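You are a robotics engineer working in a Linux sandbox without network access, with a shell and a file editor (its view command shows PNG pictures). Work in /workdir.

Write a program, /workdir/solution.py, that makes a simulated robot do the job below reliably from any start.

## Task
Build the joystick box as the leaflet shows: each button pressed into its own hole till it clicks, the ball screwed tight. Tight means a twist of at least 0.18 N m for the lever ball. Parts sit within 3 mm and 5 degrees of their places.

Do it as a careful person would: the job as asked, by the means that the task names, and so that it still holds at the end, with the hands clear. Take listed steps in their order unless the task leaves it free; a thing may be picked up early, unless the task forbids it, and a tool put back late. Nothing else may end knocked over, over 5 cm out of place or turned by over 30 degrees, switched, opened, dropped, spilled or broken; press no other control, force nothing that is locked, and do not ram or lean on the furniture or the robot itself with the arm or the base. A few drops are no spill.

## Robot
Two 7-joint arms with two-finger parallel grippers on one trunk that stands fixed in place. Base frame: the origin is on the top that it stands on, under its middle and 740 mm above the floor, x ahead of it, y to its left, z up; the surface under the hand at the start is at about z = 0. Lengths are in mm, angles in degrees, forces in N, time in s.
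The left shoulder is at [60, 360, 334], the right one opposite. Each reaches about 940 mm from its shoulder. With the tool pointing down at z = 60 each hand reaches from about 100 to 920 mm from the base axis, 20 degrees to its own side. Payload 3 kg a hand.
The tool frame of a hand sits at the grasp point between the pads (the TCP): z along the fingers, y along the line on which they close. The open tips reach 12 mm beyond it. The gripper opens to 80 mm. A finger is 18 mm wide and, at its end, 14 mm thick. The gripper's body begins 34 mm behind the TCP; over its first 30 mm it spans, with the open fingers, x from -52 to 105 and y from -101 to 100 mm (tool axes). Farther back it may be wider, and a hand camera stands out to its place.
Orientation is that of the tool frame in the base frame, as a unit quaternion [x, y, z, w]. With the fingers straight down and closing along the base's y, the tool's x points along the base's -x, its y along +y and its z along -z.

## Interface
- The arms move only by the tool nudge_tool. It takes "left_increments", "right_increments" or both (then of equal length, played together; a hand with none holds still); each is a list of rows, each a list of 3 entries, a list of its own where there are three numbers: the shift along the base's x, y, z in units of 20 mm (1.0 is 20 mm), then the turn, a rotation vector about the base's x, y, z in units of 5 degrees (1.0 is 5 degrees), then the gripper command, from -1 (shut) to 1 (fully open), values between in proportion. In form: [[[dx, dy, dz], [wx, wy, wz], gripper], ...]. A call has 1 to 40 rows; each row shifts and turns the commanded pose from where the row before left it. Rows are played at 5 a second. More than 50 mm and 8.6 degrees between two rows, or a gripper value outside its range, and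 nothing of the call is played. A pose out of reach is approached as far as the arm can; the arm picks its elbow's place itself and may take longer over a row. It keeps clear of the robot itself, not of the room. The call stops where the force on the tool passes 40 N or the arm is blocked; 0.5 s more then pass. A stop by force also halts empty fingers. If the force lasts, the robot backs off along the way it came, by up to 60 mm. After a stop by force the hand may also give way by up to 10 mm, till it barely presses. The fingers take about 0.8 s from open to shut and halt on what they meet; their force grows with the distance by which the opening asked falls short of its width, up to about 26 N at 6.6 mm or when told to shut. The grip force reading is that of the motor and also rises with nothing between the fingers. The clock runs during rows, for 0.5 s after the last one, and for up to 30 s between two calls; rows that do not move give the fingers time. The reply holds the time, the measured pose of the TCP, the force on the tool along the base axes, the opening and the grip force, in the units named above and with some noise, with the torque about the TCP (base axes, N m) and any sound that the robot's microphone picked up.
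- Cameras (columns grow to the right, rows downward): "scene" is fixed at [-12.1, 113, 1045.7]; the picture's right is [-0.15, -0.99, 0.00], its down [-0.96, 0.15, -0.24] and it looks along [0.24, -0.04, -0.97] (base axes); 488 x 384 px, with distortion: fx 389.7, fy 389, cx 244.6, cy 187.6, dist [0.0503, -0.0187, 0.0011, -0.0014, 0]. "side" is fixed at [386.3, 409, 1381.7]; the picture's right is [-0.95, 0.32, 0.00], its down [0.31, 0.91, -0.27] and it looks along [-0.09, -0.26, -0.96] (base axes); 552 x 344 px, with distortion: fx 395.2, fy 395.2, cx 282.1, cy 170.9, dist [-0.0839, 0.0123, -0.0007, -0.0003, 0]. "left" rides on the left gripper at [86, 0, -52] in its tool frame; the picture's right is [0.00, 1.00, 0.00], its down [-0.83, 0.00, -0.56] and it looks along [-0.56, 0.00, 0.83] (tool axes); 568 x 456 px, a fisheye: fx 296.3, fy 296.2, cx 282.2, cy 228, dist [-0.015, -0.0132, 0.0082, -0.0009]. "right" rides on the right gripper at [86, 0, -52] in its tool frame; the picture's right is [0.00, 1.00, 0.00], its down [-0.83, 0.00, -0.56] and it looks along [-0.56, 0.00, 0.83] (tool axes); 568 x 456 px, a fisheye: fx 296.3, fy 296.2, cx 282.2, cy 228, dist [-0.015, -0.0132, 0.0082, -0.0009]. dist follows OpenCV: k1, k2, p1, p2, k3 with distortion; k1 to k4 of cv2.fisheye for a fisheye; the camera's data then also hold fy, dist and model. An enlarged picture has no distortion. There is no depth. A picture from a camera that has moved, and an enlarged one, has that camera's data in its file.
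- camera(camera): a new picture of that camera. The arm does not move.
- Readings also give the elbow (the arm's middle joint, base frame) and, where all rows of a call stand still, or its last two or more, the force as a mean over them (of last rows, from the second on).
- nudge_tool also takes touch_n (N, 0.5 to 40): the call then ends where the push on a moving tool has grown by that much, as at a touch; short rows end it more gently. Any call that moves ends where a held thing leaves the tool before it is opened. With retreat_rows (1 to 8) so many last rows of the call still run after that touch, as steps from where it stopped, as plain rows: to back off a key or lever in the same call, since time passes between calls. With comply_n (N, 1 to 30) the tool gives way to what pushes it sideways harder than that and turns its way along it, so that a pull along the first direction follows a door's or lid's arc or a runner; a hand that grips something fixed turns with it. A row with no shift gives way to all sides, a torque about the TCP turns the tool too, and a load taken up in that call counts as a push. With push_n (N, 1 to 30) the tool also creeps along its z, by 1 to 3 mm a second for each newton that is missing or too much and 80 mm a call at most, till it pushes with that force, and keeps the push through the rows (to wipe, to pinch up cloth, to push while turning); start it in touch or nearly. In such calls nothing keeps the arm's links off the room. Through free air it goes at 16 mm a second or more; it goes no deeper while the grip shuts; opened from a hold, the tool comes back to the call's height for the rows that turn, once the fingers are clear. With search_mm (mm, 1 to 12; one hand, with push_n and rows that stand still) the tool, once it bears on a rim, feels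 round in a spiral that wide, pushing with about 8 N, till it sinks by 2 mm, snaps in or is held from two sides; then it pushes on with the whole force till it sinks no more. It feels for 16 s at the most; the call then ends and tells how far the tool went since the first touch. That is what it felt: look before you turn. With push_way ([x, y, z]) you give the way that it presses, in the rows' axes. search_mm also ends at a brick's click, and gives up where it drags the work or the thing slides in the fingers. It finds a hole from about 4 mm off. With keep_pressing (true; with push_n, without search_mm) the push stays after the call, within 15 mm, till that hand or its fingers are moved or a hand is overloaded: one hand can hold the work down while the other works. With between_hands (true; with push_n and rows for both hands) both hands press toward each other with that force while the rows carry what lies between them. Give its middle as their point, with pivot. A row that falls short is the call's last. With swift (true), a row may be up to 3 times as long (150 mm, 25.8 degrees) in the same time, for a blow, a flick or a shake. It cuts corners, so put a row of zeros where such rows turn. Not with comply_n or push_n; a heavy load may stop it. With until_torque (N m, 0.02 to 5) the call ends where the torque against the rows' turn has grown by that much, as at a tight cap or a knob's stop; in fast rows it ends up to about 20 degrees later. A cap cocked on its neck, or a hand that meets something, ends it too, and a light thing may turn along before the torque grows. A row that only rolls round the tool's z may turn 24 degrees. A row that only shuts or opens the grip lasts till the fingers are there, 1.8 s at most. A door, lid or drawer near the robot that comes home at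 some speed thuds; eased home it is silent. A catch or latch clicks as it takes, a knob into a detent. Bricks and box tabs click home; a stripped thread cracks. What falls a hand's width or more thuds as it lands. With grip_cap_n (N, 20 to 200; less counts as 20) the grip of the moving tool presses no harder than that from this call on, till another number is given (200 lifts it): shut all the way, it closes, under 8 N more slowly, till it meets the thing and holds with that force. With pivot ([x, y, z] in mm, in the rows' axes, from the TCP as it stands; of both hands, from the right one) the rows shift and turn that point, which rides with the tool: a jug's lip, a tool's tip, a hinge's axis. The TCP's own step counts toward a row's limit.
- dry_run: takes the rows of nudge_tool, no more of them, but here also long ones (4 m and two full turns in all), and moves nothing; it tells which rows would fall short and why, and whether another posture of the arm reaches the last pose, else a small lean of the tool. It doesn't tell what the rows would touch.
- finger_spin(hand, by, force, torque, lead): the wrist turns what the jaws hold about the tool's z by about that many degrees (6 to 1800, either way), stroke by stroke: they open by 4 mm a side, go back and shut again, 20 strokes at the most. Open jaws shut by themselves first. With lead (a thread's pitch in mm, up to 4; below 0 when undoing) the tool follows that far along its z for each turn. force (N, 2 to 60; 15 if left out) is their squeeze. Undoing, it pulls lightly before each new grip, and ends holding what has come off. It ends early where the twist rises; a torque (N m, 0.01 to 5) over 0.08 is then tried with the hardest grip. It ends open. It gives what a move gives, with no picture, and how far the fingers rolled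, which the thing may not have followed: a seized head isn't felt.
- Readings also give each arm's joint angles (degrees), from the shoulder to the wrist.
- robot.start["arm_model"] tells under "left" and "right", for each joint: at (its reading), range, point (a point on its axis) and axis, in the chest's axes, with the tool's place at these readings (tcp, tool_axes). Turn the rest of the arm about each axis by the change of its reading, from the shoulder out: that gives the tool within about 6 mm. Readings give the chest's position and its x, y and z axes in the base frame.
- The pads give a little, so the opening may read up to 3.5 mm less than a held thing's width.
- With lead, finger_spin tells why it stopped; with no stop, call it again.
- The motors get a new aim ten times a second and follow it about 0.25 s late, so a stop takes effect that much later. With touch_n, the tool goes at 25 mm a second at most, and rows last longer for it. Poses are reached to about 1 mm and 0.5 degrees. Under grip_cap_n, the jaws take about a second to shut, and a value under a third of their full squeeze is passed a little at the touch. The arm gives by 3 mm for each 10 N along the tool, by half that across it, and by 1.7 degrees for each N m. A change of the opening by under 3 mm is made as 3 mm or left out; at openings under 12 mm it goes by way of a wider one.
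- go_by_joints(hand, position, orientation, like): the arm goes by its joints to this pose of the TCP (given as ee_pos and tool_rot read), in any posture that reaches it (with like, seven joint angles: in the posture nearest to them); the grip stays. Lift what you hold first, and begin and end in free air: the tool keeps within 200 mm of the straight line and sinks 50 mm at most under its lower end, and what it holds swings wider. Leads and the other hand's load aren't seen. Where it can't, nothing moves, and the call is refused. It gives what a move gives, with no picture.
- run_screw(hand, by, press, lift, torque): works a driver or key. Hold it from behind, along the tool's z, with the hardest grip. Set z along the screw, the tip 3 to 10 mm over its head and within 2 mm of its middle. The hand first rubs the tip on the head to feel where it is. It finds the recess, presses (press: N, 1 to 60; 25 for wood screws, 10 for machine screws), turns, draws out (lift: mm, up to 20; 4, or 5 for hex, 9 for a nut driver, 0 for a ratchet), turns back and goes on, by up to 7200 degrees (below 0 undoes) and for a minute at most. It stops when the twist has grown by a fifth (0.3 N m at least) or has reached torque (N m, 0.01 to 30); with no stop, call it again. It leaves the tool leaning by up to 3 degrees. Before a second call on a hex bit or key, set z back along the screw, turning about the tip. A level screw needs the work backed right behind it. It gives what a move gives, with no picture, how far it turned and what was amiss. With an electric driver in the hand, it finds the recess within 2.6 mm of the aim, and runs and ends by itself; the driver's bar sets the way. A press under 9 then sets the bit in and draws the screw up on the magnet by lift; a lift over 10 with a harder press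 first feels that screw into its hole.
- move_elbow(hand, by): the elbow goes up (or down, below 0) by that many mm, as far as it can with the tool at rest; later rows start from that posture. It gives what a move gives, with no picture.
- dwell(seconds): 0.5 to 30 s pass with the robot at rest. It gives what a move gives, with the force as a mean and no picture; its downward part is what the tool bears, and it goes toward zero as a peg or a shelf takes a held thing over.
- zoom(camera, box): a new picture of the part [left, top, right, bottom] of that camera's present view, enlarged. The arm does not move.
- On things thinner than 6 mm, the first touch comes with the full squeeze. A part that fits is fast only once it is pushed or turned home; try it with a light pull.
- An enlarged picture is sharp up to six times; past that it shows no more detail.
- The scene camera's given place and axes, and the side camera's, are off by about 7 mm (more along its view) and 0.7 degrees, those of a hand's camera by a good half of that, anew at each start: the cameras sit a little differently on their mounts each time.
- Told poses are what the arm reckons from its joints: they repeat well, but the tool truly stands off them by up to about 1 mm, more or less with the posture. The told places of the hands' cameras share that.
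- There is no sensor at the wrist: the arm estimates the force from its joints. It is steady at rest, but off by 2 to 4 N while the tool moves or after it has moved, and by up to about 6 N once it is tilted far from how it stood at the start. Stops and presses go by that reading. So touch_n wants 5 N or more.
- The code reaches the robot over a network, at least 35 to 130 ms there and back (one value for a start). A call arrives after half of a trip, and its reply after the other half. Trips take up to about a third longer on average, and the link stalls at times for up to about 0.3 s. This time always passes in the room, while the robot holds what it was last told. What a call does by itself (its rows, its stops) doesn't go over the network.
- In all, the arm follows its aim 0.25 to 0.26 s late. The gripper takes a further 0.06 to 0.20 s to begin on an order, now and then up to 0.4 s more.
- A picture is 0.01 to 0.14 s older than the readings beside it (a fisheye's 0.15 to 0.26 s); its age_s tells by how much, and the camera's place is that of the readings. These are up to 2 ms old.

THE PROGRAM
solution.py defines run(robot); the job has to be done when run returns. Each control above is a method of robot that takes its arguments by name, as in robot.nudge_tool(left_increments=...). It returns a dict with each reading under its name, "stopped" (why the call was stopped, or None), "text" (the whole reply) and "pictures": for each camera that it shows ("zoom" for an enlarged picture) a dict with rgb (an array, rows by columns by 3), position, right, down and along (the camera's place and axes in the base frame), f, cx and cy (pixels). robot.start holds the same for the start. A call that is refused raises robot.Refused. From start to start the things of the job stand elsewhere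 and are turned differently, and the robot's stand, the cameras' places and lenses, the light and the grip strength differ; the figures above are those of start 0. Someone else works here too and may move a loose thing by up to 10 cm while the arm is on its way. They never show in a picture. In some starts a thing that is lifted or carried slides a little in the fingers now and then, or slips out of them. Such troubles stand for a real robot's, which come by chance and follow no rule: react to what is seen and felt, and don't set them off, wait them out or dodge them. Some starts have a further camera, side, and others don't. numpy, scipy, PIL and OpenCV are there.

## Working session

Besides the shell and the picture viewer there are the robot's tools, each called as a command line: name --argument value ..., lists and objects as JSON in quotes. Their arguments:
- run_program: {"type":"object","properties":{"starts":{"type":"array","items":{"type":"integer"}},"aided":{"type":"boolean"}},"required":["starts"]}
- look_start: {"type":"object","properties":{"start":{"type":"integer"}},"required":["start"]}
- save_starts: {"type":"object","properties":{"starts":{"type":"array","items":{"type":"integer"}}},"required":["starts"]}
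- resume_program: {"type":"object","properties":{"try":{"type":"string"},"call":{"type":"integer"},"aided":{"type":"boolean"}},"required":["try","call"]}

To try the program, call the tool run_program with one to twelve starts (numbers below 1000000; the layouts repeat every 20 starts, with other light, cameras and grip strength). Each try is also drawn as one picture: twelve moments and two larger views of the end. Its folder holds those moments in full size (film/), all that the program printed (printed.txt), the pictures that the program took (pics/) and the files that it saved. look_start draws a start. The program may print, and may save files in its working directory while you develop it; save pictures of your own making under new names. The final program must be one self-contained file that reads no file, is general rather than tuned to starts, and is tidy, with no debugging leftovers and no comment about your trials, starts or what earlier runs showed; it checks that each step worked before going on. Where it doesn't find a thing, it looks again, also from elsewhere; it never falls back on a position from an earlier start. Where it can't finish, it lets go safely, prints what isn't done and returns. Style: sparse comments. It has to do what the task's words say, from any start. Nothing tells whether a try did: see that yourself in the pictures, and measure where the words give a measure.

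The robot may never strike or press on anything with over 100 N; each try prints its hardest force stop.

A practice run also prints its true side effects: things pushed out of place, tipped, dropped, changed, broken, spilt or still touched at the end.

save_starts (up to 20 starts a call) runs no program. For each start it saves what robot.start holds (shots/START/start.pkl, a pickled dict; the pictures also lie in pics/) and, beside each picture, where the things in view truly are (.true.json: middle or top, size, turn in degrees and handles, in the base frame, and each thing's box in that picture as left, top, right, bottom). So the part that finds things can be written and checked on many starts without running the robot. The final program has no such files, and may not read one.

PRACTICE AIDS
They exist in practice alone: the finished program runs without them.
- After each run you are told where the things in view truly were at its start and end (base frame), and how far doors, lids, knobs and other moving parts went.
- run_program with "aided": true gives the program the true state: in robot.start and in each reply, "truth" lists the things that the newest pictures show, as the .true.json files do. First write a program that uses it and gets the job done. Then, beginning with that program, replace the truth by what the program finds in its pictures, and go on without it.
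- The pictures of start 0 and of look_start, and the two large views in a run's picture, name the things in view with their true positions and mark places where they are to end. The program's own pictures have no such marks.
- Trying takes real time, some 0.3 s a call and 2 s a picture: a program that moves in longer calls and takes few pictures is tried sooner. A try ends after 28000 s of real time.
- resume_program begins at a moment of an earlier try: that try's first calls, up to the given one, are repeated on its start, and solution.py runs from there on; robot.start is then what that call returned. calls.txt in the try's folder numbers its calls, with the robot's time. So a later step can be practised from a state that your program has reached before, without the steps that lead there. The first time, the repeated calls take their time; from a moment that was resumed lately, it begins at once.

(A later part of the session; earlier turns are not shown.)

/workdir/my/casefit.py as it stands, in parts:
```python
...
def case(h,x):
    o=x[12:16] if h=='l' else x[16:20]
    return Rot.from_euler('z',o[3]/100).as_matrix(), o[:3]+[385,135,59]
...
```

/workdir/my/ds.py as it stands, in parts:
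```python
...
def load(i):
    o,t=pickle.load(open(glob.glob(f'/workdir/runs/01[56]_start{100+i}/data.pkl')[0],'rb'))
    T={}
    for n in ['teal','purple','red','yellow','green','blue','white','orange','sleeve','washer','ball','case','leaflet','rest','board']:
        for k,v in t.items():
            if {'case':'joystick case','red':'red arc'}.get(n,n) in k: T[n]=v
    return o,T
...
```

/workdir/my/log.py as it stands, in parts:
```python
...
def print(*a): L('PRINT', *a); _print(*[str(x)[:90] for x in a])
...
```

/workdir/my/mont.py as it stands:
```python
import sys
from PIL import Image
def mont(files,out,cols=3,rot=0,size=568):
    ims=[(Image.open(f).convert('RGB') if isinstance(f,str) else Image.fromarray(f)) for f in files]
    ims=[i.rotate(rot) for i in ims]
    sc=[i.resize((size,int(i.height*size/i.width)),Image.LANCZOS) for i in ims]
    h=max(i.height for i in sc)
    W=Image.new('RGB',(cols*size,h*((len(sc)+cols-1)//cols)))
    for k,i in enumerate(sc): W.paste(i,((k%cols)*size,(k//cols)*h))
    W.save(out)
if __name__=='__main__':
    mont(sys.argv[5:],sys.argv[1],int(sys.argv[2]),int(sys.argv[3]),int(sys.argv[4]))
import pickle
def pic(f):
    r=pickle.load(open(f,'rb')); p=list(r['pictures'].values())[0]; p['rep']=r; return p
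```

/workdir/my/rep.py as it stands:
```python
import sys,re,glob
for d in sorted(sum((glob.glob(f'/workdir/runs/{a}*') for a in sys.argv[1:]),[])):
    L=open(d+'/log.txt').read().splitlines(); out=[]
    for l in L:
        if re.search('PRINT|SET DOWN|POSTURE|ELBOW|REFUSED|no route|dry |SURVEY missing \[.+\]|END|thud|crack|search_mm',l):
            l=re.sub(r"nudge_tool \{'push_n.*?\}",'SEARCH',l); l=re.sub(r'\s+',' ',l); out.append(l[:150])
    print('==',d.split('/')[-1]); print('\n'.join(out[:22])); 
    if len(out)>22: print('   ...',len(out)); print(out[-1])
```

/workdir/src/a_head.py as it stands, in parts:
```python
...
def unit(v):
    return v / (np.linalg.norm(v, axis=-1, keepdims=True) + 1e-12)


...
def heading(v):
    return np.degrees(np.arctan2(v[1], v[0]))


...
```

run_program --starts '[201,204,207,209,214,215,217,219]' --aided true

```text
start 201: the program ran to its end; ended at 610 s after 485 calls; force stops 0; side effects: as blue is still touched; picture: runs/025_start201/film.png
truly, at the start (base frame, mm): shaft sleeve middle [516.0, 91.0, 25.0], turned 170.0 degrees; dust washer middle [325.0, 311.0, 22.0], turned 90.0 degrees; large red arcade button middle [210.0, -262.0, 15.0], turned 150.0 degrees; large yellow arcade button middle [440.0, -162.0, 24.0], turned -165.0 degrees; large green arcade button middle [177.0, 11.0, 15.0], turned 27.0 degrees; large blue arcade button middle [433.0, -342.0, 16.0], turned -168.0 degrees; large white arcade button middle [227.0, -206.0, 24.0], turned 78.0 degrees; large orange arcade button middle [257.0, -345.0, 16.0], turned -166.0 degrees; small teal arcade button middle [314.0, -171.0, 24.0], turned 160.0 degrees; small purple arcade button middle [512.0, 16.0, 24.0],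 turned -107.0 degrees; lever ball middle [363.0, 412.0, 26.0], turned -70.0 degrees; joystick box leaflet middle [648.0, 114.0, 133.0], turned -92.0 degrees; joystick case middle [385.0, 85.0, 55.0], turned -90.0 degrees; grey project board middle [375.0, 85.0, 5.0], turned -90.0 degrees; peg rest middle [325.0, 345.0, 17.0], turned -90.0 degrees
truly, at the end (base frame, mm): shaft sleeve middle [516.0, 91.0, 25.0], turned 170.0 degrees; dust washer middle [325.0, 311.0, 22.0], turned 90.0 degrees; large red arcade button middle [390.0, 80.0, 54.0], turned 149.0 degrees; large yellow arcade button middle [402.0, 38.0, 54.0], turned -155.0 degrees; large green arcade button middle [398.0, -4.0, 54.0], turned 115.0 degrees; large blue arcade button middle [471.0, -192.0, 45.0], turned 120.0 degrees; large white arcade button middle [227.0, -206.0, 24.0], turned 78.0 degrees; large orange arcade button middle [257.0, -345.0, 16.0], turned -166.0 degrees; small teal arcade button middle [444.0, 128.0, 54.0], turned 161.0 degrees; small purple arcade button middle [444.0, 88.0, 54.0], turned -158.0 degrees; lever ball middle [363.0, 412.0, 26.0], turned -70.0 degrees; joystick case middle [386.0, 84.0, 55.0], turned -90.0 degrees; grey project board middle [375.0, 85.0, 5.0], turned -90.0 degrees; joystick box leaflet middle [648.0, 114.0, 133.0], turned -92.0 degrees
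the purple part is no longer where it was seen
the green part slipped out of the fingers
stopped in row 3 (right hand): the arm was blocked; the commanded pose is now the measured
stopped in row 4 (right hand): the arm was blocked; the commanded pose is now the measured
stopped (right hand): the arm was blocked; the commanded pose is now the measured one
stopped in row 4 (right hand): the arm was blocked; the commanded pose is now the measured
stopped in row 4 (right hand): the arm was blocked (hand on something outside); the comman
stopped in row 3 (right hand): the arm was blocked; the commanded pose is now the measured
stopped in row 5 (right hand): the arm was blocked; the commanded pose is now the measured
stopped (right hand): the arm was blocked; the commanded pose is now the measured one
stopped (right hand): the arm was blocked (hand on something outside); the commanded pose 
stopped in row 5 (right hand): the arm was blocked; the commanded pose is now the measured
gave up on the blue part
not done: blue, white, orange, sleeve, washer, ball

start 204: the program ran to its end; ended at 735 s after 699 calls; force stops 1, the hardest at 55 N; side effects: none; picture: runs/025_start204/film.png
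truly, at the start (base frame, mm): shaft sleeve middle [434.0, 355.0, 25.0], turned 110.0 degrees; dust washer middle [275.0, 361.0, 22.0], turned 90.0 degrees; large red arcade button middle [248.0, -225.0, 24.0], turned -15.0 degrees; large yellow arcade button middle [442.0, -101.0, 24.0], turned 140.0 degrees; large green arcade button middle [197.0, 5.0, 24.0], turned -168.0 degrees; large blue arcade button middle [367.0, -185.0, 24.0], turned -64.0 degrees; large white arcade button middle [145.0, -215.0, 15.0], turned 167.0 degrees; large orange arcade button middle [352.0, -244.0, 24.0], turned 178.0 degrees; small teal arcade button middle [446.0, -177.0, 24.0], turned 38.0 degrees; small purple arcade button middle [377.0, -49.0, 24.0], turned -45.0 degrees; lever ball middle [298.0, 477.0, 26.0], turned -164.0 degrees; joystick box leaflet middle [593.0, 160.0, 133.0], turned -91.0 degrees; peg rest middle [275.0, 395.0, 17.0], turned -90.0 degrees; joystick case middle [335.0, 135.0, 55.0], turned -90.0 degrees; grey project board middle [325.0, 135.0, 5.0], turned -90.0 degrees
truly, at the end (base frame, mm): shaft sleeve middle [324.0, 223.0, 75.0], turned 61.0 degrees; dust washer middle [324.0, 223.0, 60.0], turned 85.0 degrees; large red arcade button middle [340.0, 131.0, 54.0], turned -20.0 degrees; large yellow arcade button middle [352.0, 89.0, 54.0], turned 146.0 degrees; large green arcade button middle [348.0, 47.0, 54.0], turned -165.0 degrees; large blue arcade button middle [296.0, 131.0, 54.0], turned -111.0 degrees; large white arcade button middle [308.0, 89.0, 54.0], turned -90.0 degrees; large orange arcade button middle [304.0, 47.0, 54.0], turned 155.0 degrees; small teal arcade button middle [394.0, 179.0, 54.0], turned 41.0 degrees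; small purple arcade button middle [394.0, 139.0, 54.0], turned -45.0 degrees; lever ball middle [486.0, 130.0, 22.0], turned 117.0 degrees
the ball part slipped out of the fingers
the ball part cannot be reached
the ball part cannot be reached
the ball part cannot be reached
the ball part was not found
the ball part cannot be reached
the ball part cannot be reached
the ball part cannot be reached
the ball part cannot be reached
the ball part cannot be reached
gave up on the ball part
not done: ball

start 207: the program ran to its end; ended at 788 s after 514 calls; force stops 0; side effects: none; picture: runs/025_start207/film.png
truly, at the start (base frame, mm): shaft sleeve middle [480.0, 247.0, 25.0], turned -84.0 degrees; dust washer middle [325.0, 311.0, 22.0], turned 90.0 degrees; large red arcade button middle [194.0, -153.0, 16.0], turned -108.0 degrees; large yellow arcade button middle [283.0, -342.0, 15.0], turned 109.0 degrees; large green arcade button middle [235.0, 178.0, 24.0], turned -65.0 degrees; large blue arcade button middle [405.0, -232.0, 24.0], turned -5.0 degrees; large white arcade button middle [195.0, -259.0, 16.0], turned -105.0 degrees; large orange arcade button middle [353.0, -196.0, 24.0], turned 109.0 degrees; small teal arcade button middle [338.0, -340.0, 15.0], turned -40.0 degrees; small purple arcade button middle [487.0, -117.0, 24.0], turned 47.0 degrees; lever ball middle [365.0, 451.0, 26.0], turned -131.0 degrees; joystick box leaflet middle [641.0, 95.0, 133.0], turned -90.0 degrees; joystick case middle [385.0, 85.0, 55.0], turned -90.0 degrees; peg rest middle [325.0, 345.0, 17.0], turned -90.0 degrees; grey project board middle [375.0, 85.0, 5.0], turned -90.0 degrees
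truly, at the end (base frame, mm): shaft sleeve middle [374.0, 173.0, 75.0], turned -160.0 degrees; dust washer middle [374.0, 174.0, 60.0], turned 80.0 degrees; large red arcade button middle [390.0, 81.0, 54.0], turned -16.0 degrees; large yellow arcade button middle [402.0, 39.0, 54.0], turned 135.0 degrees; large green arcade button middle [398.0, -3.0, 54.0], turned -81.0 degrees; large blue arcade button middle [346.0, 81.0, 54.0], turned 50.0 degrees; large white arcade button middle [358.0, 39.0, 54.0], turned -19.0 degrees; large orange arcade button middle [354.0, -3.0, 54.0], turned 78.0 degrees; small teal arcade button middle [444.0, 129.0, 54.0], turned -10.0 degrees; small purple arcade button middle [444.0, 89.0, 54.0], turned 51.0 degrees; lever ball middle [374.0, 173.0, 107.0], turned -173.0 degrees

start 209: the program ran to its end; ended at 719 s after 491 calls; force stops 0; side effects: none; picture: runs/025_start209/film.png
truly, at the start (base frame, mm): shaft sleeve middle [417.0, 148.0, 25.0], turned -15.0 degrees; dust washer middle [325.0, 211.0, 22.0], turned 90.0 degrees; large red arcade button middle [156.0, -237.0, 15.0], turned -57.0 degrees; large yellow arcade button middle [303.0, -445.0, 16.0], turned 3.0 degrees; large green arcade button middle [198.0, -221.0, 16.0], turned -78.0 degrees; large blue arcade button middle [404.0, -236.0, 24.0], turned -145.0 degrees; large white arcade button middle [304.0, -294.0, 24.0], turned -149.0 degrees; large orange arcade button middle [397.0, -430.0, 19.0], turned -103.0 degrees; small teal arcade button middle [483.0, -298.0, 24.0], turned 127.0 degrees; small purple arcade button middle [469.0, -238.0, 24.0], turned 65.0 degrees; lever ball middle [396.0, 351.0, 26.0],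 turned 56.0 degrees; joystick box leaflet middle [647.0, -80.0, 133.0], turned -88.0 degrees; joystick case middle [385.0, -15.0, 55.0], turned -90.0 degrees; grey project board middle [375.0, -15.0, 5.0], turned -90.0 degrees; peg rest middle [325.0, 245.0, 17.0], turned -90.0 degrees
truly, at the end (base frame, mm): shaft sleeve middle [373.0, 74.0, 75.0], turned -11.0 degrees; dust washer middle [373.0, 75.0, 60.0], turned 82.0 degrees; large red arcade button middle [390.0, -18.0, 54.0], turned -22.0 degrees; large yellow arcade button middle [402.0, -60.0, 54.0], turned 123.0 degrees; large green arcade button middle [398.0, -102.0, 54.0], turned 64.0 degrees; large blue arcade button middle [346.0, -18.0, 54.0], turned 179.0 degrees; large white arcade button middle [358.0, -60.0, 54.0], turned -77.0 degrees; large orange arcade button middle [354.0, -102.0, 54.0], turned 35.0 degrees; small teal arcade button middle [443.0, 30.0, 54.0], turned 153.0 degrees; small purple arcade button middle [444.0, -10.0, 54.0], turned 74.0 degrees; lever ball middle [373.0, 74.0, 107.0], turned 33.0 degrees

start 214: the program ran to its end; ended at 324 s after 233 calls; force stops 1, the hardest at 186 N; side effects: none; picture: runs/025_start214/film.png
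truly, at the start (base frame, mm): shaft sleeve middle [464.0, 206.0, 25.0], turned 114.0 degrees; dust washer middle [275.0, 311.0, 22.0], turned 90.0 degrees; large red arcade button middle [148.0, -269.0, 16.0], turned -53.0 degrees; large yellow arcade button middle [446.0, -216.0, 24.0], turned 131.0 degrees; large green arcade button middle [185.0, 72.0, 24.0], turned -92.0 degrees; large blue arcade button middle [278.0, -209.0, 24.0], turned 14.0 degrees; large white arcade button middle [67.0, -170.0, 15.0], turned 139.0 degrees; large orange arcade button middle [345.0, -257.0, 24.0], turned 22.0 degrees; small teal arcade button middle [242.0, -353.0, 13.0], turned 42.0 degrees; small purple arcade button middle [437.0, -143.0, 24.0], turned 167.0 degrees; lever ball middle [290.0, 436.0, 26.0], turned 65.0 degrees; joystick box leaflet middle [589.0, 99.0, 133.0], turned -90.0 degrees; joystick case middle [335.0, 85.0, 55.0], turned -90.0 degrees; peg rest middle [275.0, 345.0, 17.0], turned -90.0 degrees; grey project board middle [325.0, 85.0, 5.0], turned -90.0 degrees
truly, at the end (base frame, mm): shaft sleeve middle [464.0, 206.0, 25.0], turned 114.0 degrees; dust washer middle [275.0, 311.0, 22.0], turned 90.0 degrees; large red arcade button middle [148.0, -269.0, 16.0], turned -53.0 degrees; large yellow arcade button middle [446.0, -216.0, 24.0], turned 131.0 degrees; large green arcade button middle [185.0, 72.0, 24.0], turned -92.0 degrees; large blue arcade button middle [278.0, -209.0, 24.0], turned 14.0 degrees; large white arcade button middle [67.0, -170.0, 15.0], turned 139.0 degrees; large orange arcade button middle [345.0, -257.0, 24.0], turned 22.0 degrees; small teal arcade button middle [453.0, 586.0, 13.0], turned 116.0 degrees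; small purple arcade button middle [437.0, -143.0, 24.0], turned 167.0 degrees; lever ball middle [290.0, 436.0, 26.0], turned 65.0 degrees
stopped (left hand): the force on the tool passed its limit at 186 N (the readings are fro
stopped (left hand): the arm was blocked; the commanded pose is now the measured one
stopped (left hand): the arm was blocked; the commanded pose is now the measured one
stopped (left hand): the arm was blocked (hand on something outside); the commanded pose i
stopped (left hand): the arm was blocked (hand on something outside); the commanded pose i
stopped (left hand): the arm was blocked (hand on something outside); the commanded pose i
stopped (left hand): the arm was blocked (hand on something outside); the commanded pose i
stopped (left hand): the arm was blocked (hand on something outside); the commanded pose i
stopped (left hand): the arm was blocked (hand on something outside); the commanded pose i
gave up on the teal part
not done: teal, purple, red, yellow, green, blue, white, orange, sleeve, washer, ball

start 215: the program ran to its end; ended at 825 s after 548 calls; force stops 0; side effects: none; picture: runs/025_start215/film.png
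truly, at the start (base frame, mm): shaft sleeve middle [541.0, 241.0, 13.0], turned -80.0 degrees; dust washer middle [325.0, 311.0, 22.0], turned 90.0 degrees; large red arcade button middle [233.0, -240.0, 24.0], turned -39.0 degrees; large yellow arcade button middle [507.0, -251.0, 24.0], turned -35.0 degrees; large green arcade button middle [190.0, -89.0, 15.0], turned -117.0 degrees; large blue arcade button middle [400.0, -255.0, 24.0], turned 159.0 degrees; large white arcade button middle [141.0, -188.0, 15.0], turned -3.0 degrees; large orange arcade button middle [293.0, -330.0, 19.0], turned 73.0 degrees; small teal arcade button middle [461.0, -176.0, 24.0], turned 110.0 degrees; small purple arcade button middle [428.0, -106.0, 24.0], turned -97.0 degrees; lever ball middle [274.0, 458.0, 26.0], turned 116.0 degrees; joystick box leaflet middle [650.0, 85.0, 133.0], turned -90.0 degrees; joystick case middle [385.0, 85.0, 55.0], turned -90.0 degrees; grey project board middle [375.0, 85.0, 5.0], turned -90.0 degrees; peg rest middle [325.0, 345.0, 17.0], turned -90.0 degrees
truly, at the end (base frame, mm): shaft sleeve middle [373.0, 172.0, 75.0], turned -171.0 degrees; dust washer middle [373.0, 172.0, 60.0], turned 90.0 degrees; large red arcade button middle [390.0, 80.0, 54.0], turned -39.0 degrees; large yellow arcade button middle [402.0, 38.0, 54.0], turned -16.0 degrees; large green arcade button middle [398.0, -4.0, 54.0], turned -101.0 degrees; large blue arcade button middle [346.0, 80.0, 54.0], turned 115.0 degrees; large white arcade button middle [358.0, 38.0, 54.0], turned 133.0 degrees; large orange arcade button middle [354.0, -4.0, 54.0], turned 36.0 degrees; small teal arcade button middle [443.0, 128.0, 54.0], turned 122.0 degrees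; small purple arcade button middle [444.0, 88.0, 54.0], turned -91.0 degrees; lever ball middle [373.0, 172.0, 107.0], turned 31.0 degrees
the sleeve part is no longer where it was seen

start 217: the program ran to its end; ended at 734 s after 487 calls; force stops 0; side effects: none; picture: runs/025_start217/film.png
truly, at the start (base frame, mm): shaft sleeve middle [470.0, 207.0, 25.0], turned 86.0 degrees; dust washer middle [275.0, 261.0, 22.0], turned 90.0 degrees; large red arcade button middle [111.0, -211.0, 15.0], turned 70.0 degrees; large yellow arcade button middle [384.0, -218.0, 24.0], turned 104.0 degrees; large green arcade button middle [154.0, 15.0, 16.0], turned 108.0 degrees; large blue arcade button middle [411.0, -296.0, 24.0], turned -50.0 degrees; large white arcade button middle [258.0, -300.0, 24.0], turned -36.0 degrees; large orange arcade button middle [264.0, -155.0, 24.0], turned 36.0 degrees; small teal arcade button middle [473.0, -247.0, 24.0], turned -64.0 degrees; small purple arcade button middle [461.0, -180.0, 24.0], turned 38.0 degrees; lever ball middle [353.0, 370.0, 26.0], turned -131.0 degrees; joystick box leaflet middle [602.0, 51.0, 133.0], turned -89.0 degrees; joystick case middle [335.0, 35.0, 55.0], turned -90.0 degrees
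truly, at the end (base frame, mm): shaft sleeve middle [324.0, 122.0, 75.0], turned 35.0 degrees; dust washer middle [324.0, 123.0, 60.0], turned 90.0 degrees; large red arcade button middle [340.0, 30.0, 54.0], turned 87.0 degrees; large yellow arcade button middle [352.0, -12.0, 54.0], turned 108.0 degrees; large green arcade button middle [348.0, -54.0, 54.0], turned -102.0 degrees; large blue arcade button middle [296.0, 30.0, 54.0], turned -93.0 degrees; large white arcade button middle [308.0, -12.0, 54.0], turned 39.0 degrees; large orange arcade button middle [304.0, -54.0, 54.0], turned 20.0 degrees; small teal arcade button middle [394.0, 79.0, 54.0], turned -44.0 degrees; small purple arcade button middle [394.0, 39.0, 54.0], turned 47.0 degrees; lever ball middle [324.0, 122.0, 107.0], turned -149.0 degrees

start 219: the program ran to its end; ended at 650 s after 457 calls; force stops 0; side effects: none; picture: runs/025_start219/film.png
truly, at the start (base frame, mm): shaft sleeve middle [421.0, 279.0, 25.0], turned -79.0 degrees; dust washer middle [325.0, 311.0, 22.0], turned 90.0 degrees; large red arcade button middle [107.0, -192.0, 15.0], turned -111.0 degrees; large yellow arcade button middle [336.0, -125.0, 24.0], turned -179.0 degrees; large green arcade button middle [252.0, -80.0, 24.0], turned 90.0 degrees; large blue arcade button middle [442.0, -302.0, 24.0], turned -128.0 degrees; large white arcade button middle [291.0, -265.0, 24.0], turned -141.0 degrees; large orange arcade button middle [500.0, -183.0, 24.0], turned -88.0 degrees; small teal arcade button middle [400.0, -207.0, 24.0], turned 45.0 degrees; small purple arcade button middle [435.0, -125.0, 24.0], turned 90.0 degrees; lever ball middle [269.0, 445.0, 26.0],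 turned -97.0 degrees; joystick box leaflet middle [645.0, 73.0, 133.0], turned -92.0 degrees; peg rest middle [325.0, 345.0, 17.0], turned -90.0 degrees; joystick case middle [385.0, 85.0, 55.0], turned -90.0 degrees; grey project board middle [375.0, 85.0, 5.0], turned -90.0 degrees
truly, at the end (base frame, mm): shaft sleeve middle [374.0, 173.0, 75.0], turned -30.0 degrees; dust washer middle [373.0, 173.0, 60.0], turned 80.0 degrees; large red arcade button middle [390.0, 81.0, 54.0], turned -81.0 degrees; large yellow arcade button middle [402.0, 39.0, 54.0], turned -170.0 degrees; large green arcade button middle [398.0, -3.0, 54.0], turned 86.0 degrees; large blue arcade button middle [346.0, 81.0, 54.0], turned -150.0 degrees; large white arcade button middle [358.0, 39.0, 54.0], turned -55.0 degrees; large orange arcade button middle [354.0, -3.0, 54.0], turned -125.0 degrees; small teal arcade button middle [444.0, 129.0, 54.0], turned 49.0 degrees; small purple arcade button middle [444.0, 89.0, 54.0], turned 100.0 degrees; lever ball middle [374.0, 173.0, 107.0], turned 175.0 degrees
```

```bash
cd /workdir; grep -v -e settled runs/025_start214/log.txt | cut -c1-250 | sed -n '/PICKED teal/,$p' | head -20
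```

```text
[62 78] PICKED teal left w 33.4 lean -90 q [ 49.6  52.8  30.1  84.8 -20.9  44.3 -52.3]
[68 112]     POSTURE [604.1 321.1 300.7] [  3.3   0.7   0.  123.    3.3  54.7 -83.3] [ 19.    9.    0.  -11.3   1.7   1.    4. ] stopped (left hand): the force on the tool passed its limit at 186 N (the readings are from after the stop); the commande
[68 113] PRINT stopped (left hand): the force on the tool passed its limit at 186 N (the readings are from after the stop); the commanded pose is now the measured one
[72 118]   examine washer  [275.7 311.5  22. ] tilt 0 sup 0.88 err [ 0.7  0.5 -0. ] 0
[72 118]   examine white  [279.5 309.1  32.5] tilt 68 sup 0.25 err [212.5 479.1  17.5] 0
[73 118]   examine ball  [291.1 436.7  25.5] tilt 0 sup 0.88 err [ 1.1  0.7 -0.5] 0
[73 118]   examine red  [291.  435.3  28.9] tilt 26 sup 0.58 err [143.  704.3  12.9] 83
[74 118]   examine purple  [ 436.7 -144.5   24. ] tilt 0 sup 0.68 err [-0.3 -1.5 -0. ] 0
[75 118]   examine yellow  [ 446.9 -192.9   27.5] tilt 15 sup 0.31 err [ 0.9 23.1  3.5] 0
[76 118]   examine green  [184.8  72.3  24. ] tilt 0 sup 0.83 err [-0.2  0.3  0. ] 0
[77 118]   examine blue  [ 282.3 -192.    24. ] tilt 0 sup 0.29 err [ 4.3 17.   0. ] 0
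[78 118]   examine sleeve  [464.8 205.9  25. ] tilt 0 sup 0.84 err [ 0.8 -0.1 -0. ] 0
[80 118]   examine red  [ 148.3 -268.5   16.1] tilt 83 sup 0.69 err [0.3 0.5 0.1] 83
[80 118]   examine ball  [ 148.3 -268.2   16.5] tilt 0 sup 0.33 err [-141.7 -704.2   -9.5] 0
[81 118]   examine yellow  [ 446.4 -215.9   24. ] tilt 0 sup 0.62 err [ 0.4  0.1 -0. ] 0
[82 118]   examine blue  [ 278.3 -208.5   24. ] tilt 0 sup 0.69 err [ 0.3  0.5 -0. ] 0
[83 118]   examine orange  [ 345.3 -256.7   24. ] tilt 0 sup 0.74 err [ 0.3  0.3 -0. ] 0
[84 118]   examine white  [  67.9 -169.    15. ] tilt 0 sup 0.77 err [ 0.9  1.  -0. ] 0
[84 118]   examine washer  [  65.7 -170.7    1. ] tilt 0 sup 0.31 err [-209.3 -481.7  -21. ] 0
[84 118] SURVEY missing ['teal']
```

View /workdir/runs/025_start214/film.png

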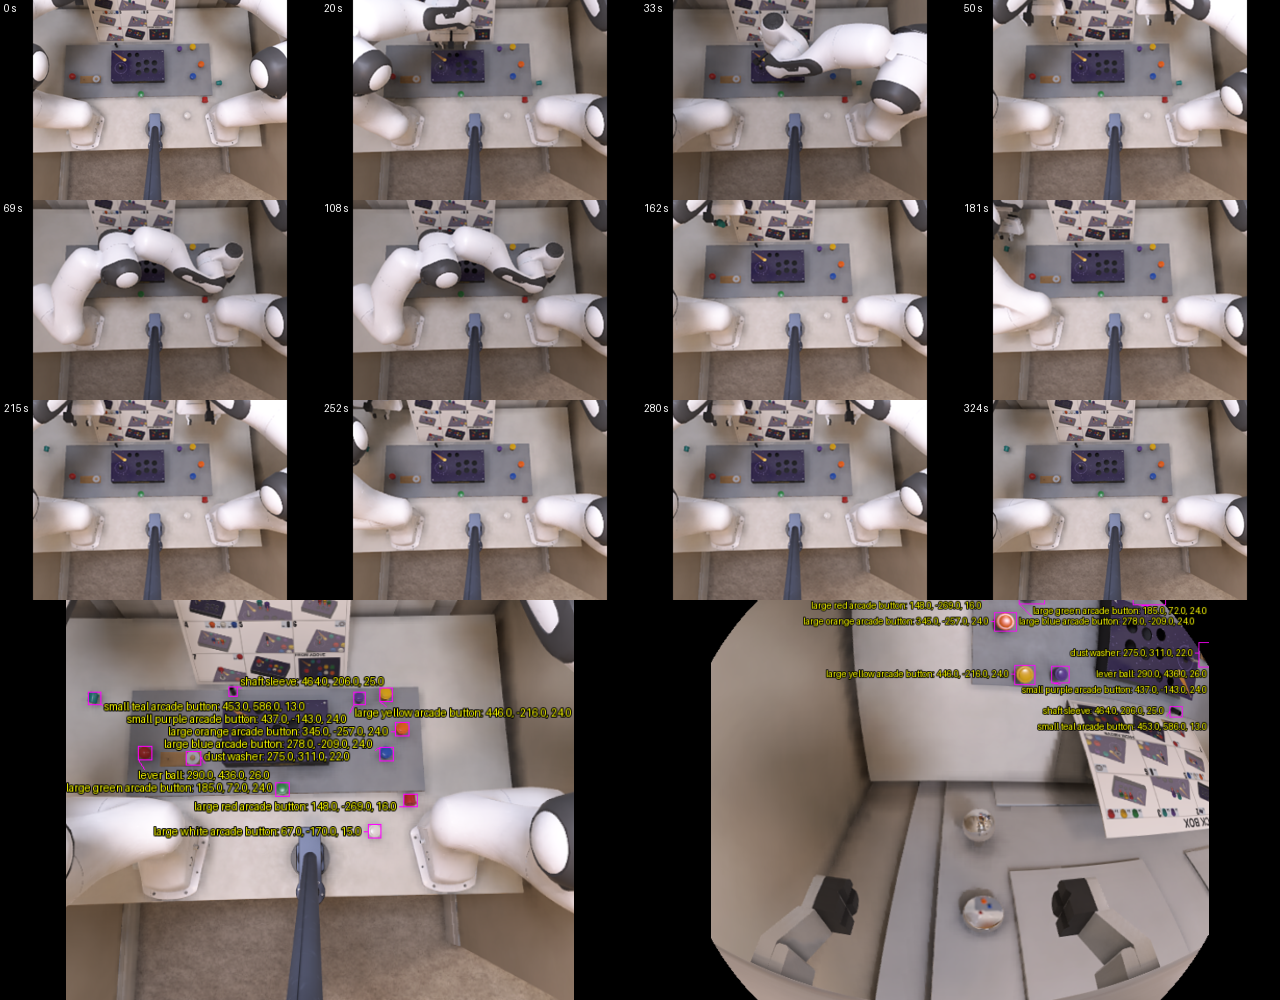

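```bash
cd /workdir/my && cat ds.py && cat > w1.py <<'EOF'
from ds import *; from core import *
ims=[]
for i in (0,3,6,9,12,14,17,19):
    s=pickle.load(open(f'/workdir/shots/{i}/start.pkl','rb')); ims.append(cv2.resize(s['pictures']['right']['rgb'],(378,304),interpolation=cv2.INTER_AREA)[::-1,::-1,::-1])
cv2.imwrite('/workdir/pics/w1.png',np.vstack([np.hstack(ims[:4]),np.hstack(ims[4:])]))
EOF
python3 w1.py; grep -v -e settled -e examine ../runs/025_start214/log.txt | cut -c1-250 | sed -n '/SURVEY missing ..teal/,$p' | head -12
```

```text
import sys,pickle,glob; sys.path.insert(0,'/workdir/my')
import numpy as np
from mont import mont
def load(i):
    o,t=pickle.load(open(glob.glob(f'/workdir/runs/01[56]_start{100+i}/data.pkl')[0],'rb'))
    T={}
    for n in ['teal','purple','red','yellow','green','blue','white','orange','sleeve','washer','ball','case','leaflet','rest','board']:
        for k,v in t.items():
            if {'case':'joystick case','red':'red arc'}.get(n,n) in k: T[n]=v
    return o,T
import cv2
def draw(v,items,S=1,gain=1.3):
    im=cv2.resize(v.rgb,None,fx=S,fy=S,interpolation=cv2.INTER_CUBIC); im=np.clip(im*gain,0,255).astype(np.uint8)
    for P,col in items:
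        for q in v.project(P):
            x,y=int(round((q[0]+.5)*S-.5)),int(round((q[1]+.5)*S-.5))
            if abs(x)<9999 and abs(y)<9999: cv2.rectangle(im,(x,y),(x+1,y+1),col,-1)
    return im
[84 118] SURVEY missing ['teal']
[93 170]      nudge_tool {'touch_n': 6} [451.4, 584.7, 18.6] F [-1.5, 0.2, 0.9] w 33.4 None  []
[95 174] SET DOWN [444.3 586.5  82.8]
[99 178]     POSTURE [510.7 571.1  61.1] [-17.   40.7   0.  102.5 -21.7  81.4 -17.3] [-0.5 -2.3 -0.8  3.5  3.2 -4.8 -5.6] stopped (left hand): the arm was blocked; the commanded pose is now the measured one
[99 179] PRINT stopped (left hand): the arm was blocked; the commanded pose is now the measured one
[100 179]     POSTURE [503.8 410.1 235.5] [ -3.2  11.6  -0.4 116.7  -6.3  87.9  -6.2] [-14.2  24.6  -0.7  -7.5 -12.2 -11.6 -15.8] stopped (left hand): the arm was blocked; the commanded pose is now the measured one
[100 181] PRINT stopped (left hand): the arm was blocked; the commanded pose is now the measured one
[118 186] SURVEY missing []
[123 205]     POSTURE [512.9 576.   61. ] [-17.7  41.6   0.  100.7 -20.6  82.6 -16.8] [ 14.4 -26.3  -0.9  12.3  12.1   7.3  12.2] stopped (left hand): the arm was blocked (hand on something outside); the commanded pose is now the measured one
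[123 206] PRINT stopped (left hand): the arm was blocked (hand on something outside); the commanded pose is now the measured one
[140 210] SURVEY missing []
[145 229]     POSTURE [513.8 575.2  60.9] [-17.6  41.7   0.  100.6 -20.6  82.7 -16.8] [ 13.9 -28.2  -0.9  15.2  12.4   6.4  11.9] stopped (left hand): the arm was blocked (hand on something outside); the commanded pose is now the measured one
```

View /workdir/pics/w1.png

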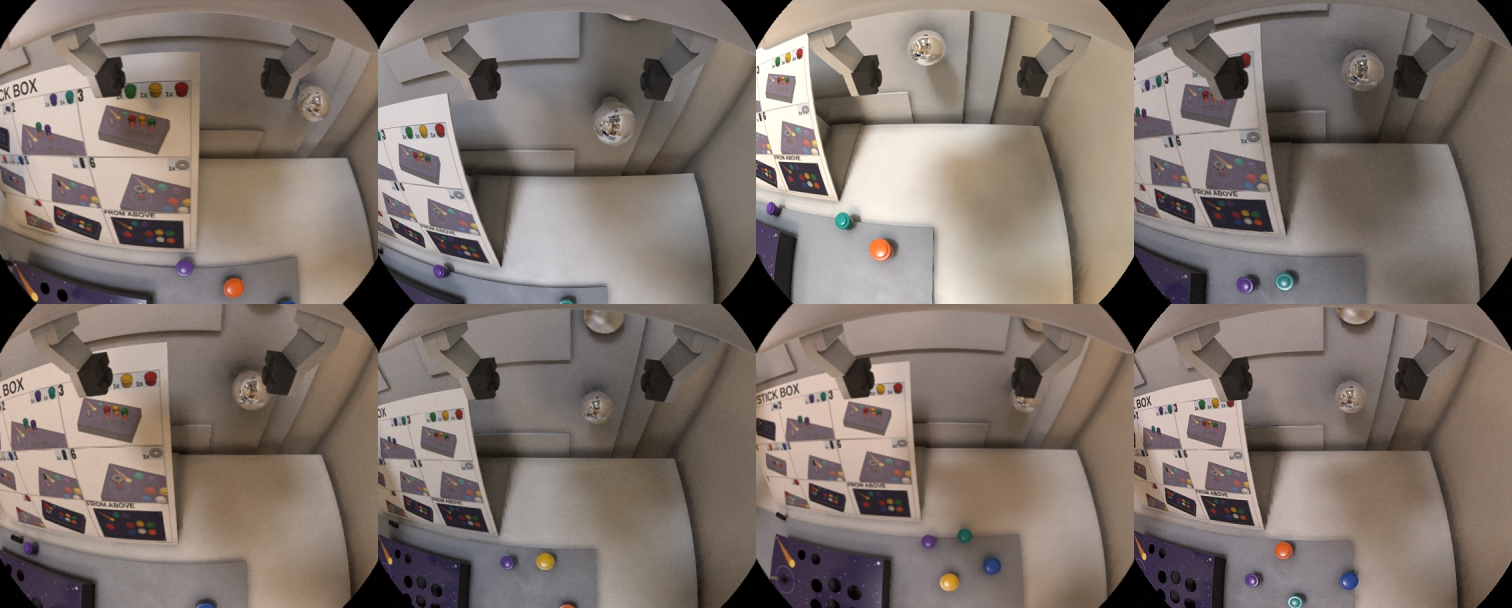

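```bash
cd /workdir/my && cat > w2.py <<'EOF'
from ds import *; from core import *
np.set_printoptions(precision=0,suppress=True)
S=pickle.load(open('scenes.pkl','rb'))
def ray(i,u,v):
    s=pickle.load(open(f'/workdir/shots/{i}/start.pkl','rb')); p=s['pictures']['right']
    x=(377-u%378+.5)*568/378-.5; y=(303-v%304+.5)*456/304-.5
    K=np.array([[p['f'],0,p['cx']],[0,p['fy'],p['cy']],[0,0,1]]); n=cv2.fisheye.undistortPoints(np.array([[[x,y]]]),K,np.array(p['dist'],float))[0,0]
    d=unit(n[0]*np.array(p['right'])+n[1]*np.array(p['down'])+np.array(p['along']))
    return np.array(p['position'])-S[i].board.p*[1,1,0],d
def tri(obs):
    R=[ray(*o) for o in obs]; A=np.vstack([np.eye(3)-np.outer(d,d) for o,d in R]); b=np.concatenate([(np.eye(3)-np.outer(d,d))@o for o,d in R]); x=np.linalg.lstsq(A,b)[0]; return x,np.abs(A@x-b).max()
print('knob',tri([(0,314,103),(3,614,124),(6,926,48),(9,1363,70),(12,250,389),(14,597,408),(19,1350,397)]))
print('lower panel corner',tri([(0,262,131),(3,574,150),(6,909,92),(9,1327,112),(12,210,425),(14,569,433),(17,987,423),(19,1322,425)]))
print('upper panel corner',tri([(3,579,58),(12,221,331),(14,570,360),(17,1006,355),(19,1324,349)]))
print('table corner',tri([(0,347,158),(3,694,174),(6,1039,126),(9,1448,144),(12,321,455),(14,676,459),(17,1077,450),(19,1429,452)]))
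print('bolt',tri([(14,603,319),(19,1355,310),(17,1032,320)]))
print([ (i,S[i].board.p[:2]-S[i].case.p[:2], round(heading(S[i].board.R[:,0]),1)) for i in range(0,20,3)])
EOF
python3 w2.py
```

```text
knob (array([ 350., -391.,  190.]), np.float64(4.588773488125469))
lower panel corner (array([ 394., -344.,   69.]), np.float64(5.469572848432449))
upper panel corner (array([ 376., -345.,  266.]), np.float64(5.677050810860692))
table corner (array([ 368., -641.,    2.]), np.float64(5.264182753385057))
bolt (array([ 429., -399.,  323.]), np.float64(4.419335433588117))
[(0, array([-10.,  -1.]), np.float64(-0.1)), (3, array([-10.,  -1.]), np.float64(0.1)), (6, array([-11.,  -1.]), np.float64(0.1)), (9, array([-11.,  -1.]), np.float64(0.1)), (12, array([-11.,  -0.]), np.float64(0.2)), (15, array([-11.,  -1.]), np.float64(-0.0)), (18, array([-10.,  -0.]), np.float64(-0.1))]
```

View /workdir/start0/pics/000_side.png

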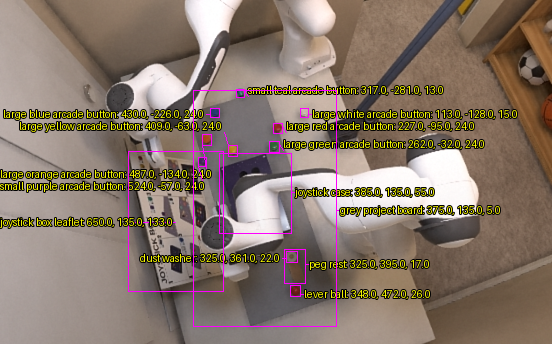

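```bash
cd /workdir; grep -v -e settled runs/025_start204/log.txt | cut -c1-230 | sed -n '/PICKED ball/,$p' | head -32; echo; grep -v -e settled -e "touch_n': 30" runs/025_start201/log.txt | cut -c1-200 | sed -n '/PICKED green/,$p' | grep -v "examine.*sup 0.[0-4]" | head -50
```

```text
[417 491] PICKED ball left w 33.5 lean 15 q [-17.3  -5.3  -8.8 167.8  -3.4  32.2  -0.7]
[422 494]     POSTURE [ 325.1 -140.2  144.2] [ 63.  25.   0. 111.  -4.  59. -10.] [-20.2  -6.7   2.8  12.8  -0.8  -6.5   3. ] stopped (left hand): the held thing left the tool; the commanded pose is now the measured one
[422 496] PRINT the ball part slipped out of the fingers
[427 500]   examine ball  [486.1 126.8  16.5] tilt 0 sup 0.00 err [ 0.1 -3.2 -5.5] 37
[429 500]   examine ball  [490.1 132.6  16.5] tilt 0 sup 0.00 err [ 4.1  2.6 -5.5] 37
[433 505]   examine ball  [486.5 127.6  16.5] tilt 0 sup 0.00 err [ 0.5 -2.4 -5.5] 37
[435 505]   examine ball  [486.8 128.1  25.5] tilt 0 sup 0.00 err [ 0.8 -1.9  3.5] 37
[439 510]   examine ball  [485.5 127.   16.5] tilt 0 sup 0.00 err [-0.5 -3.  -5.5] 37
[441 510]   examine ball  [490.3 133.2  16.5] tilt 0 sup 0.00 err [ 4.3  3.2 -5.5] 37
[442 510]   examine ball  [493.8  98.6  16.5] tilt 0 sup 0.00 err [  7.8 -31.4  -5.5] 37
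[447 516]   examine ball  [487.4 125.8  16.5] tilt 0 sup 0.00 err [ 1.4 -4.2 -5.5] 37
[449 516]   examine ball  [490.9 132.9  16.5] tilt 0 sup 0.00 err [ 4.9  2.9 -5.5] 37
[453 521]   examine ball  [485.5 127.8  16.5] tilt 0 sup 0.00 err [-0.5 -2.2 -5.5] 37
[455 521]   examine ball  [488.7 133.1  16.5] tilt 0 sup 0.86 err [ 2.7  3.1 -5.5] 37
[455 521] SURVEY missing []
[455 521] PRINT the ball part cannot be reached
[459 528]   examine ball  [486.1 125.8  16.5] tilt 0 sup 0.00 err [ 0.1 -4.2 -5.5] 37
[461 528]   examine ball  [490.1 132.6  16.5] tilt 0 sup 0.00 err [ 4.1  2.6 -5.5] 37
[465 532]   examine ball  [486.5 127.6  16.5] tilt 0 sup 0.00 err [ 0.5 -2.4 -5.5] 37
[467 532]   examine ball  [486.8 128.   25.5] tilt 0 sup 0.00 err [ 0.8 -2.   3.5] 37
[468 532]   examine ball  [495.8 163.8  16.5] tilt 0 sup 0.00 err [ 9.8 33.8 -5.5] 37
[472 537]   examine ball  [484.8 126.4  16.5] tilt 0 sup 0.00 err [-1.2 -3.6 -5.5] 37
[474 537]   examine ball  [490.3 133.2  16.5] tilt 0 sup 0.00 err [ 4.3  3.2 -5.5] 37
[475 537]   examine ball  [491.5  91.4  25.5] tilt 0 sup 0.00 err [  5.5 -38.6   3.5] 37
[480 544]   examine ball  [486.9 126.7  16.5] tilt 0 sup 0.00 err [ 0.9 -3.3 -5.5] 37
[482 544]   examine ball  [490.9 132.9  16.5] tilt 0 sup 0.00 err [ 4.9  2.9 -5.5] 37
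[486 549]   examine ball  [485.4 127.8  16.5] tilt 0 sup 0.00 err [-0.6 -2.2 -5.5] 37
[488 549]   examine ball  [488.7 133.   16.5] tilt 0 sup 0.86 err [ 2.7  3.  -5.5] 37
[488 549] SURVEY missing []
[488 549] PRINT the ball part cannot be reached
[492 556]   examine ball  [487.1 126.8  16.5] tilt 0 sup 0.00 err [ 1.1 -3.2 -5.5] 37
[494 556]   examine ball  [490.1 132.6  16.5] tilt 0 sup 0.00 err [ 4.1  2.6 -5.5] 37

[228 279] PICKED green left w 32.6 lean -0 q [ 38.9   1.7  31.8 161.8  -2.6  16.7 -51.2]
[231 279]     POSTURE [397.5  -2.9 109.2] [ 47.1  14.4   0.  138.4   0.4  27.2 -73.3] [-8.1 -8.1 23.4 15.2 -2.1 -6.4 14.4] stopped (left hand): the held thing left the tool; the commanded pose is now 
[231 281] PRINT the green part slipped out of the fingers
[236 286]   examine washer  [325. 311.  22.] tilt 0 sup 0.93 err [ 0. -0. -0.] 0
[237 286]   examine ball  [363.5 412.   25.5] tilt 0 sup 0.77 err [ 0.5 -0.  -0.5] 0
[238 286]   examine green  [174.8 -18.1  16.1] tilt 83 sup 0.77 err [-1.2  0.9  0.1] 83
[239 286]   examine sleeve  [515.7  90.4  25. ] tilt 0 sup 0.82 err [-0.3 -0.6 -0. ] 0
[244 286]   examine blue  [ 432.8 -341.7   16.1] tilt 83 sup 0.69 err [-0.2  0.3  0.1] 83
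[245 286]   examine orange  [ 256.9 -344.    16.1] tilt 83 sup 0.73 err [-0.1  1.   0.1] 82
[246 286]   examine white  [ 227.4 -204.5   24. ] tilt 0 sup 0.68 err [ 0.4  1.5 -0. ] 0
[246 286] SURVEY missing []
[254 310]   examine green like [176.  -18.8  16.1] tilt 83 sup 0.86 err [0.  0.2 0.1] 83
[256 314]      nudge_tool {'touch_n': 10} [169.0, -22.5, 22.3] F [0.7, -1.1, 0.2] w 45.9 None  []
[259 320] PICKED green left w 32.5 lean -85 q [  4.   15.7  61.3 154.9 -34.7  20.6 -54.4]
[268 360]      nudge_tool {'touch_n': 6} [457.8, 580.9, 22.1] F [0.4, 1.2, 2.1] w 32.5 None  []
[270 364] SET DOWN [455.8 581.4  87.2]
[277 370]   examine green like [449.5 582.6  16.2] tilt 83 sup 0.77 err [0.5 0.6 0.2] 83
[279 374]      nudge_tool {'touch_n': 10} [459.8, 576.3, 20.2] F [2.0, 1.2, 1.2] w 45.6 None  []
[282 379] PICKED green left w 32.6 lean -35 q [-11.9  33.2  -1.2 115.2 -32.   72.6 -23. ]
[291 389]      nudge_tool {'touch_n': 6} [449.8, 585.3, 29.4] F [-0.7, 0.9, 0.3] w 32.6 None  []
[293 393] SET DOWN [420.6 593.   86.9]
[300 399]   examine green like [449.  585.4  15.1] tilt 0 sup 0.89 err [-0.   0.4  0.1] 0
[302 403]      nudge_tool {'touch_n': 10} [448.9, 585.3, 28.1] F [-0.9, 0.0, -1.0] w 45.6 None  []
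[305 409] PICKED green left w 32.6 lean 0 q [ 34.9  23.6 -58.7 144.3  42.8  29.9 -75.2]
[313 417]   held [-0.2 -0.  13.1] -> [ 0.  -0.  12.8] lean 0.2 -> 0.2 sup 0.77 err [ 0.  -0.1  0. ] tilt 0.2 0
[313 417]   case [385.7  84.4  58.8] -0.2 sup 0.91 err [ 0.7 -0.6]
[316 422]      nudge_tool {'touch_n': 12} [397.3, -4.0, 79.1] F [1.5, 0.7, -0.5] w 32.6 None  []
[319 424]   over seat 2.2735942200846964 0.86 true [-0.4 -0.4  1.2] 0
[326 431]      nudge_tool {'touch_n': 6} [397.6, -3.4, 82.9] F [0.6, 0.4, 0.0] w 0.0 None stopped in row 8 (left hand): TOUCH; the commanded p []
[340 451]   examine blue like [ 432.9 -341.9   16.2] tilt 83 sup 0.78 err [-0.1  0.1  0.2] 83
[342 455]      nudge_tool {'touch_n': 10} [433.0, -351.7, 21.3] F [0.3, -1.6, -1.1] w 46.1 None  []
[345 460] PICKED blue right w 32.5 lean 60 q [  -7.4    6.8    1.2  153.7   45.6   32.6 -142.5]
[352 467]      nudge_tool {} [477.2, -190.8, 78.9] F [-1.1, 0.1, 0.5] w 32.5 None stopped in row 3 (right hand): the arm was blocked; the commanded pose is now th []
[352 467] PRINT stopped in row 3 (right hand): the arm was blocked; the commanded pose is now the measured one
[357 472]   examine washer  [325.6 311.1  22. ] tilt 0 sup 0.94 err [ 0.6  0.1 -0. ] 0
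[358 472]   examine ball  [363.9 412.2  25.5] tilt 0 sup 0.79 err [ 0.9  0.2 -0.5] 0
[359 472]   examine sleeve  [516.2  90.2  25. ] tilt 0 sup 0.84 err [ 0.2 -0.8 -0. ] 0
[363 472]   examine orange  [ 256.8 -344.7   16.1] tilt 83 sup 0.74 err [-0.2  0.3  0.1] 82
[364 472]   examine white  [ 227.3 -205.3   24. ] tilt 0 sup 0.69 err [ 0.3  0.7 -0. ] 0
[364 472] SURVEY missing ['blue']
[372 489]      nudge_tool {} [475.9, -190.5, 63.6] F [-0.3, 0.2, 1.9] w 32.5 None stopped in row 4 (right hand): the arm was blocked; the commanded pose is now th []
[372 489] PRINT stopped in row 4 (right hand): the arm was blocked; the commanded pose is now the measured one
[373 489]     POSTURE [ 478.5 -187.3  150.8] [ 11.  32.   1. 106.  22.  98.  18.] [-0.1 10.   0.  -2.1  0.4 -6.3 -2.8] stopped (right hand): the arm was blocked; the commanded pose is now the measured
[373 490] PRINT stopped (right hand): the arm was blocked; the commanded pose is now the measured one
[379 496]   examine washer  [324.9 310.7  22. ] tilt 0 sup 0.94 err [-0.1 -0.3 -0. ] 0
[380 496]   examine ball  [363.3 411.6  25.5] tilt 0 sup 0.78 err [ 0.3 -0.4 -0.5] 0
[381 496]   examine sleeve  [515.5  90.2  25. ] tilt 0 sup 0.83 err [-0.5 -0.8 -0. ] 0
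[385 496]   examine orange  [ 256.7 -344.4   16.2] tilt 83 sup 0.73 err [-0.3  0.6  0.2] 82
[386 496]   examine white  [ 227.3 -204.9   24. ] tilt 0 sup 0.71 err [ 0.3  1.1 -0. ] 0
[386 496] SURVEY missing ['blue']
```

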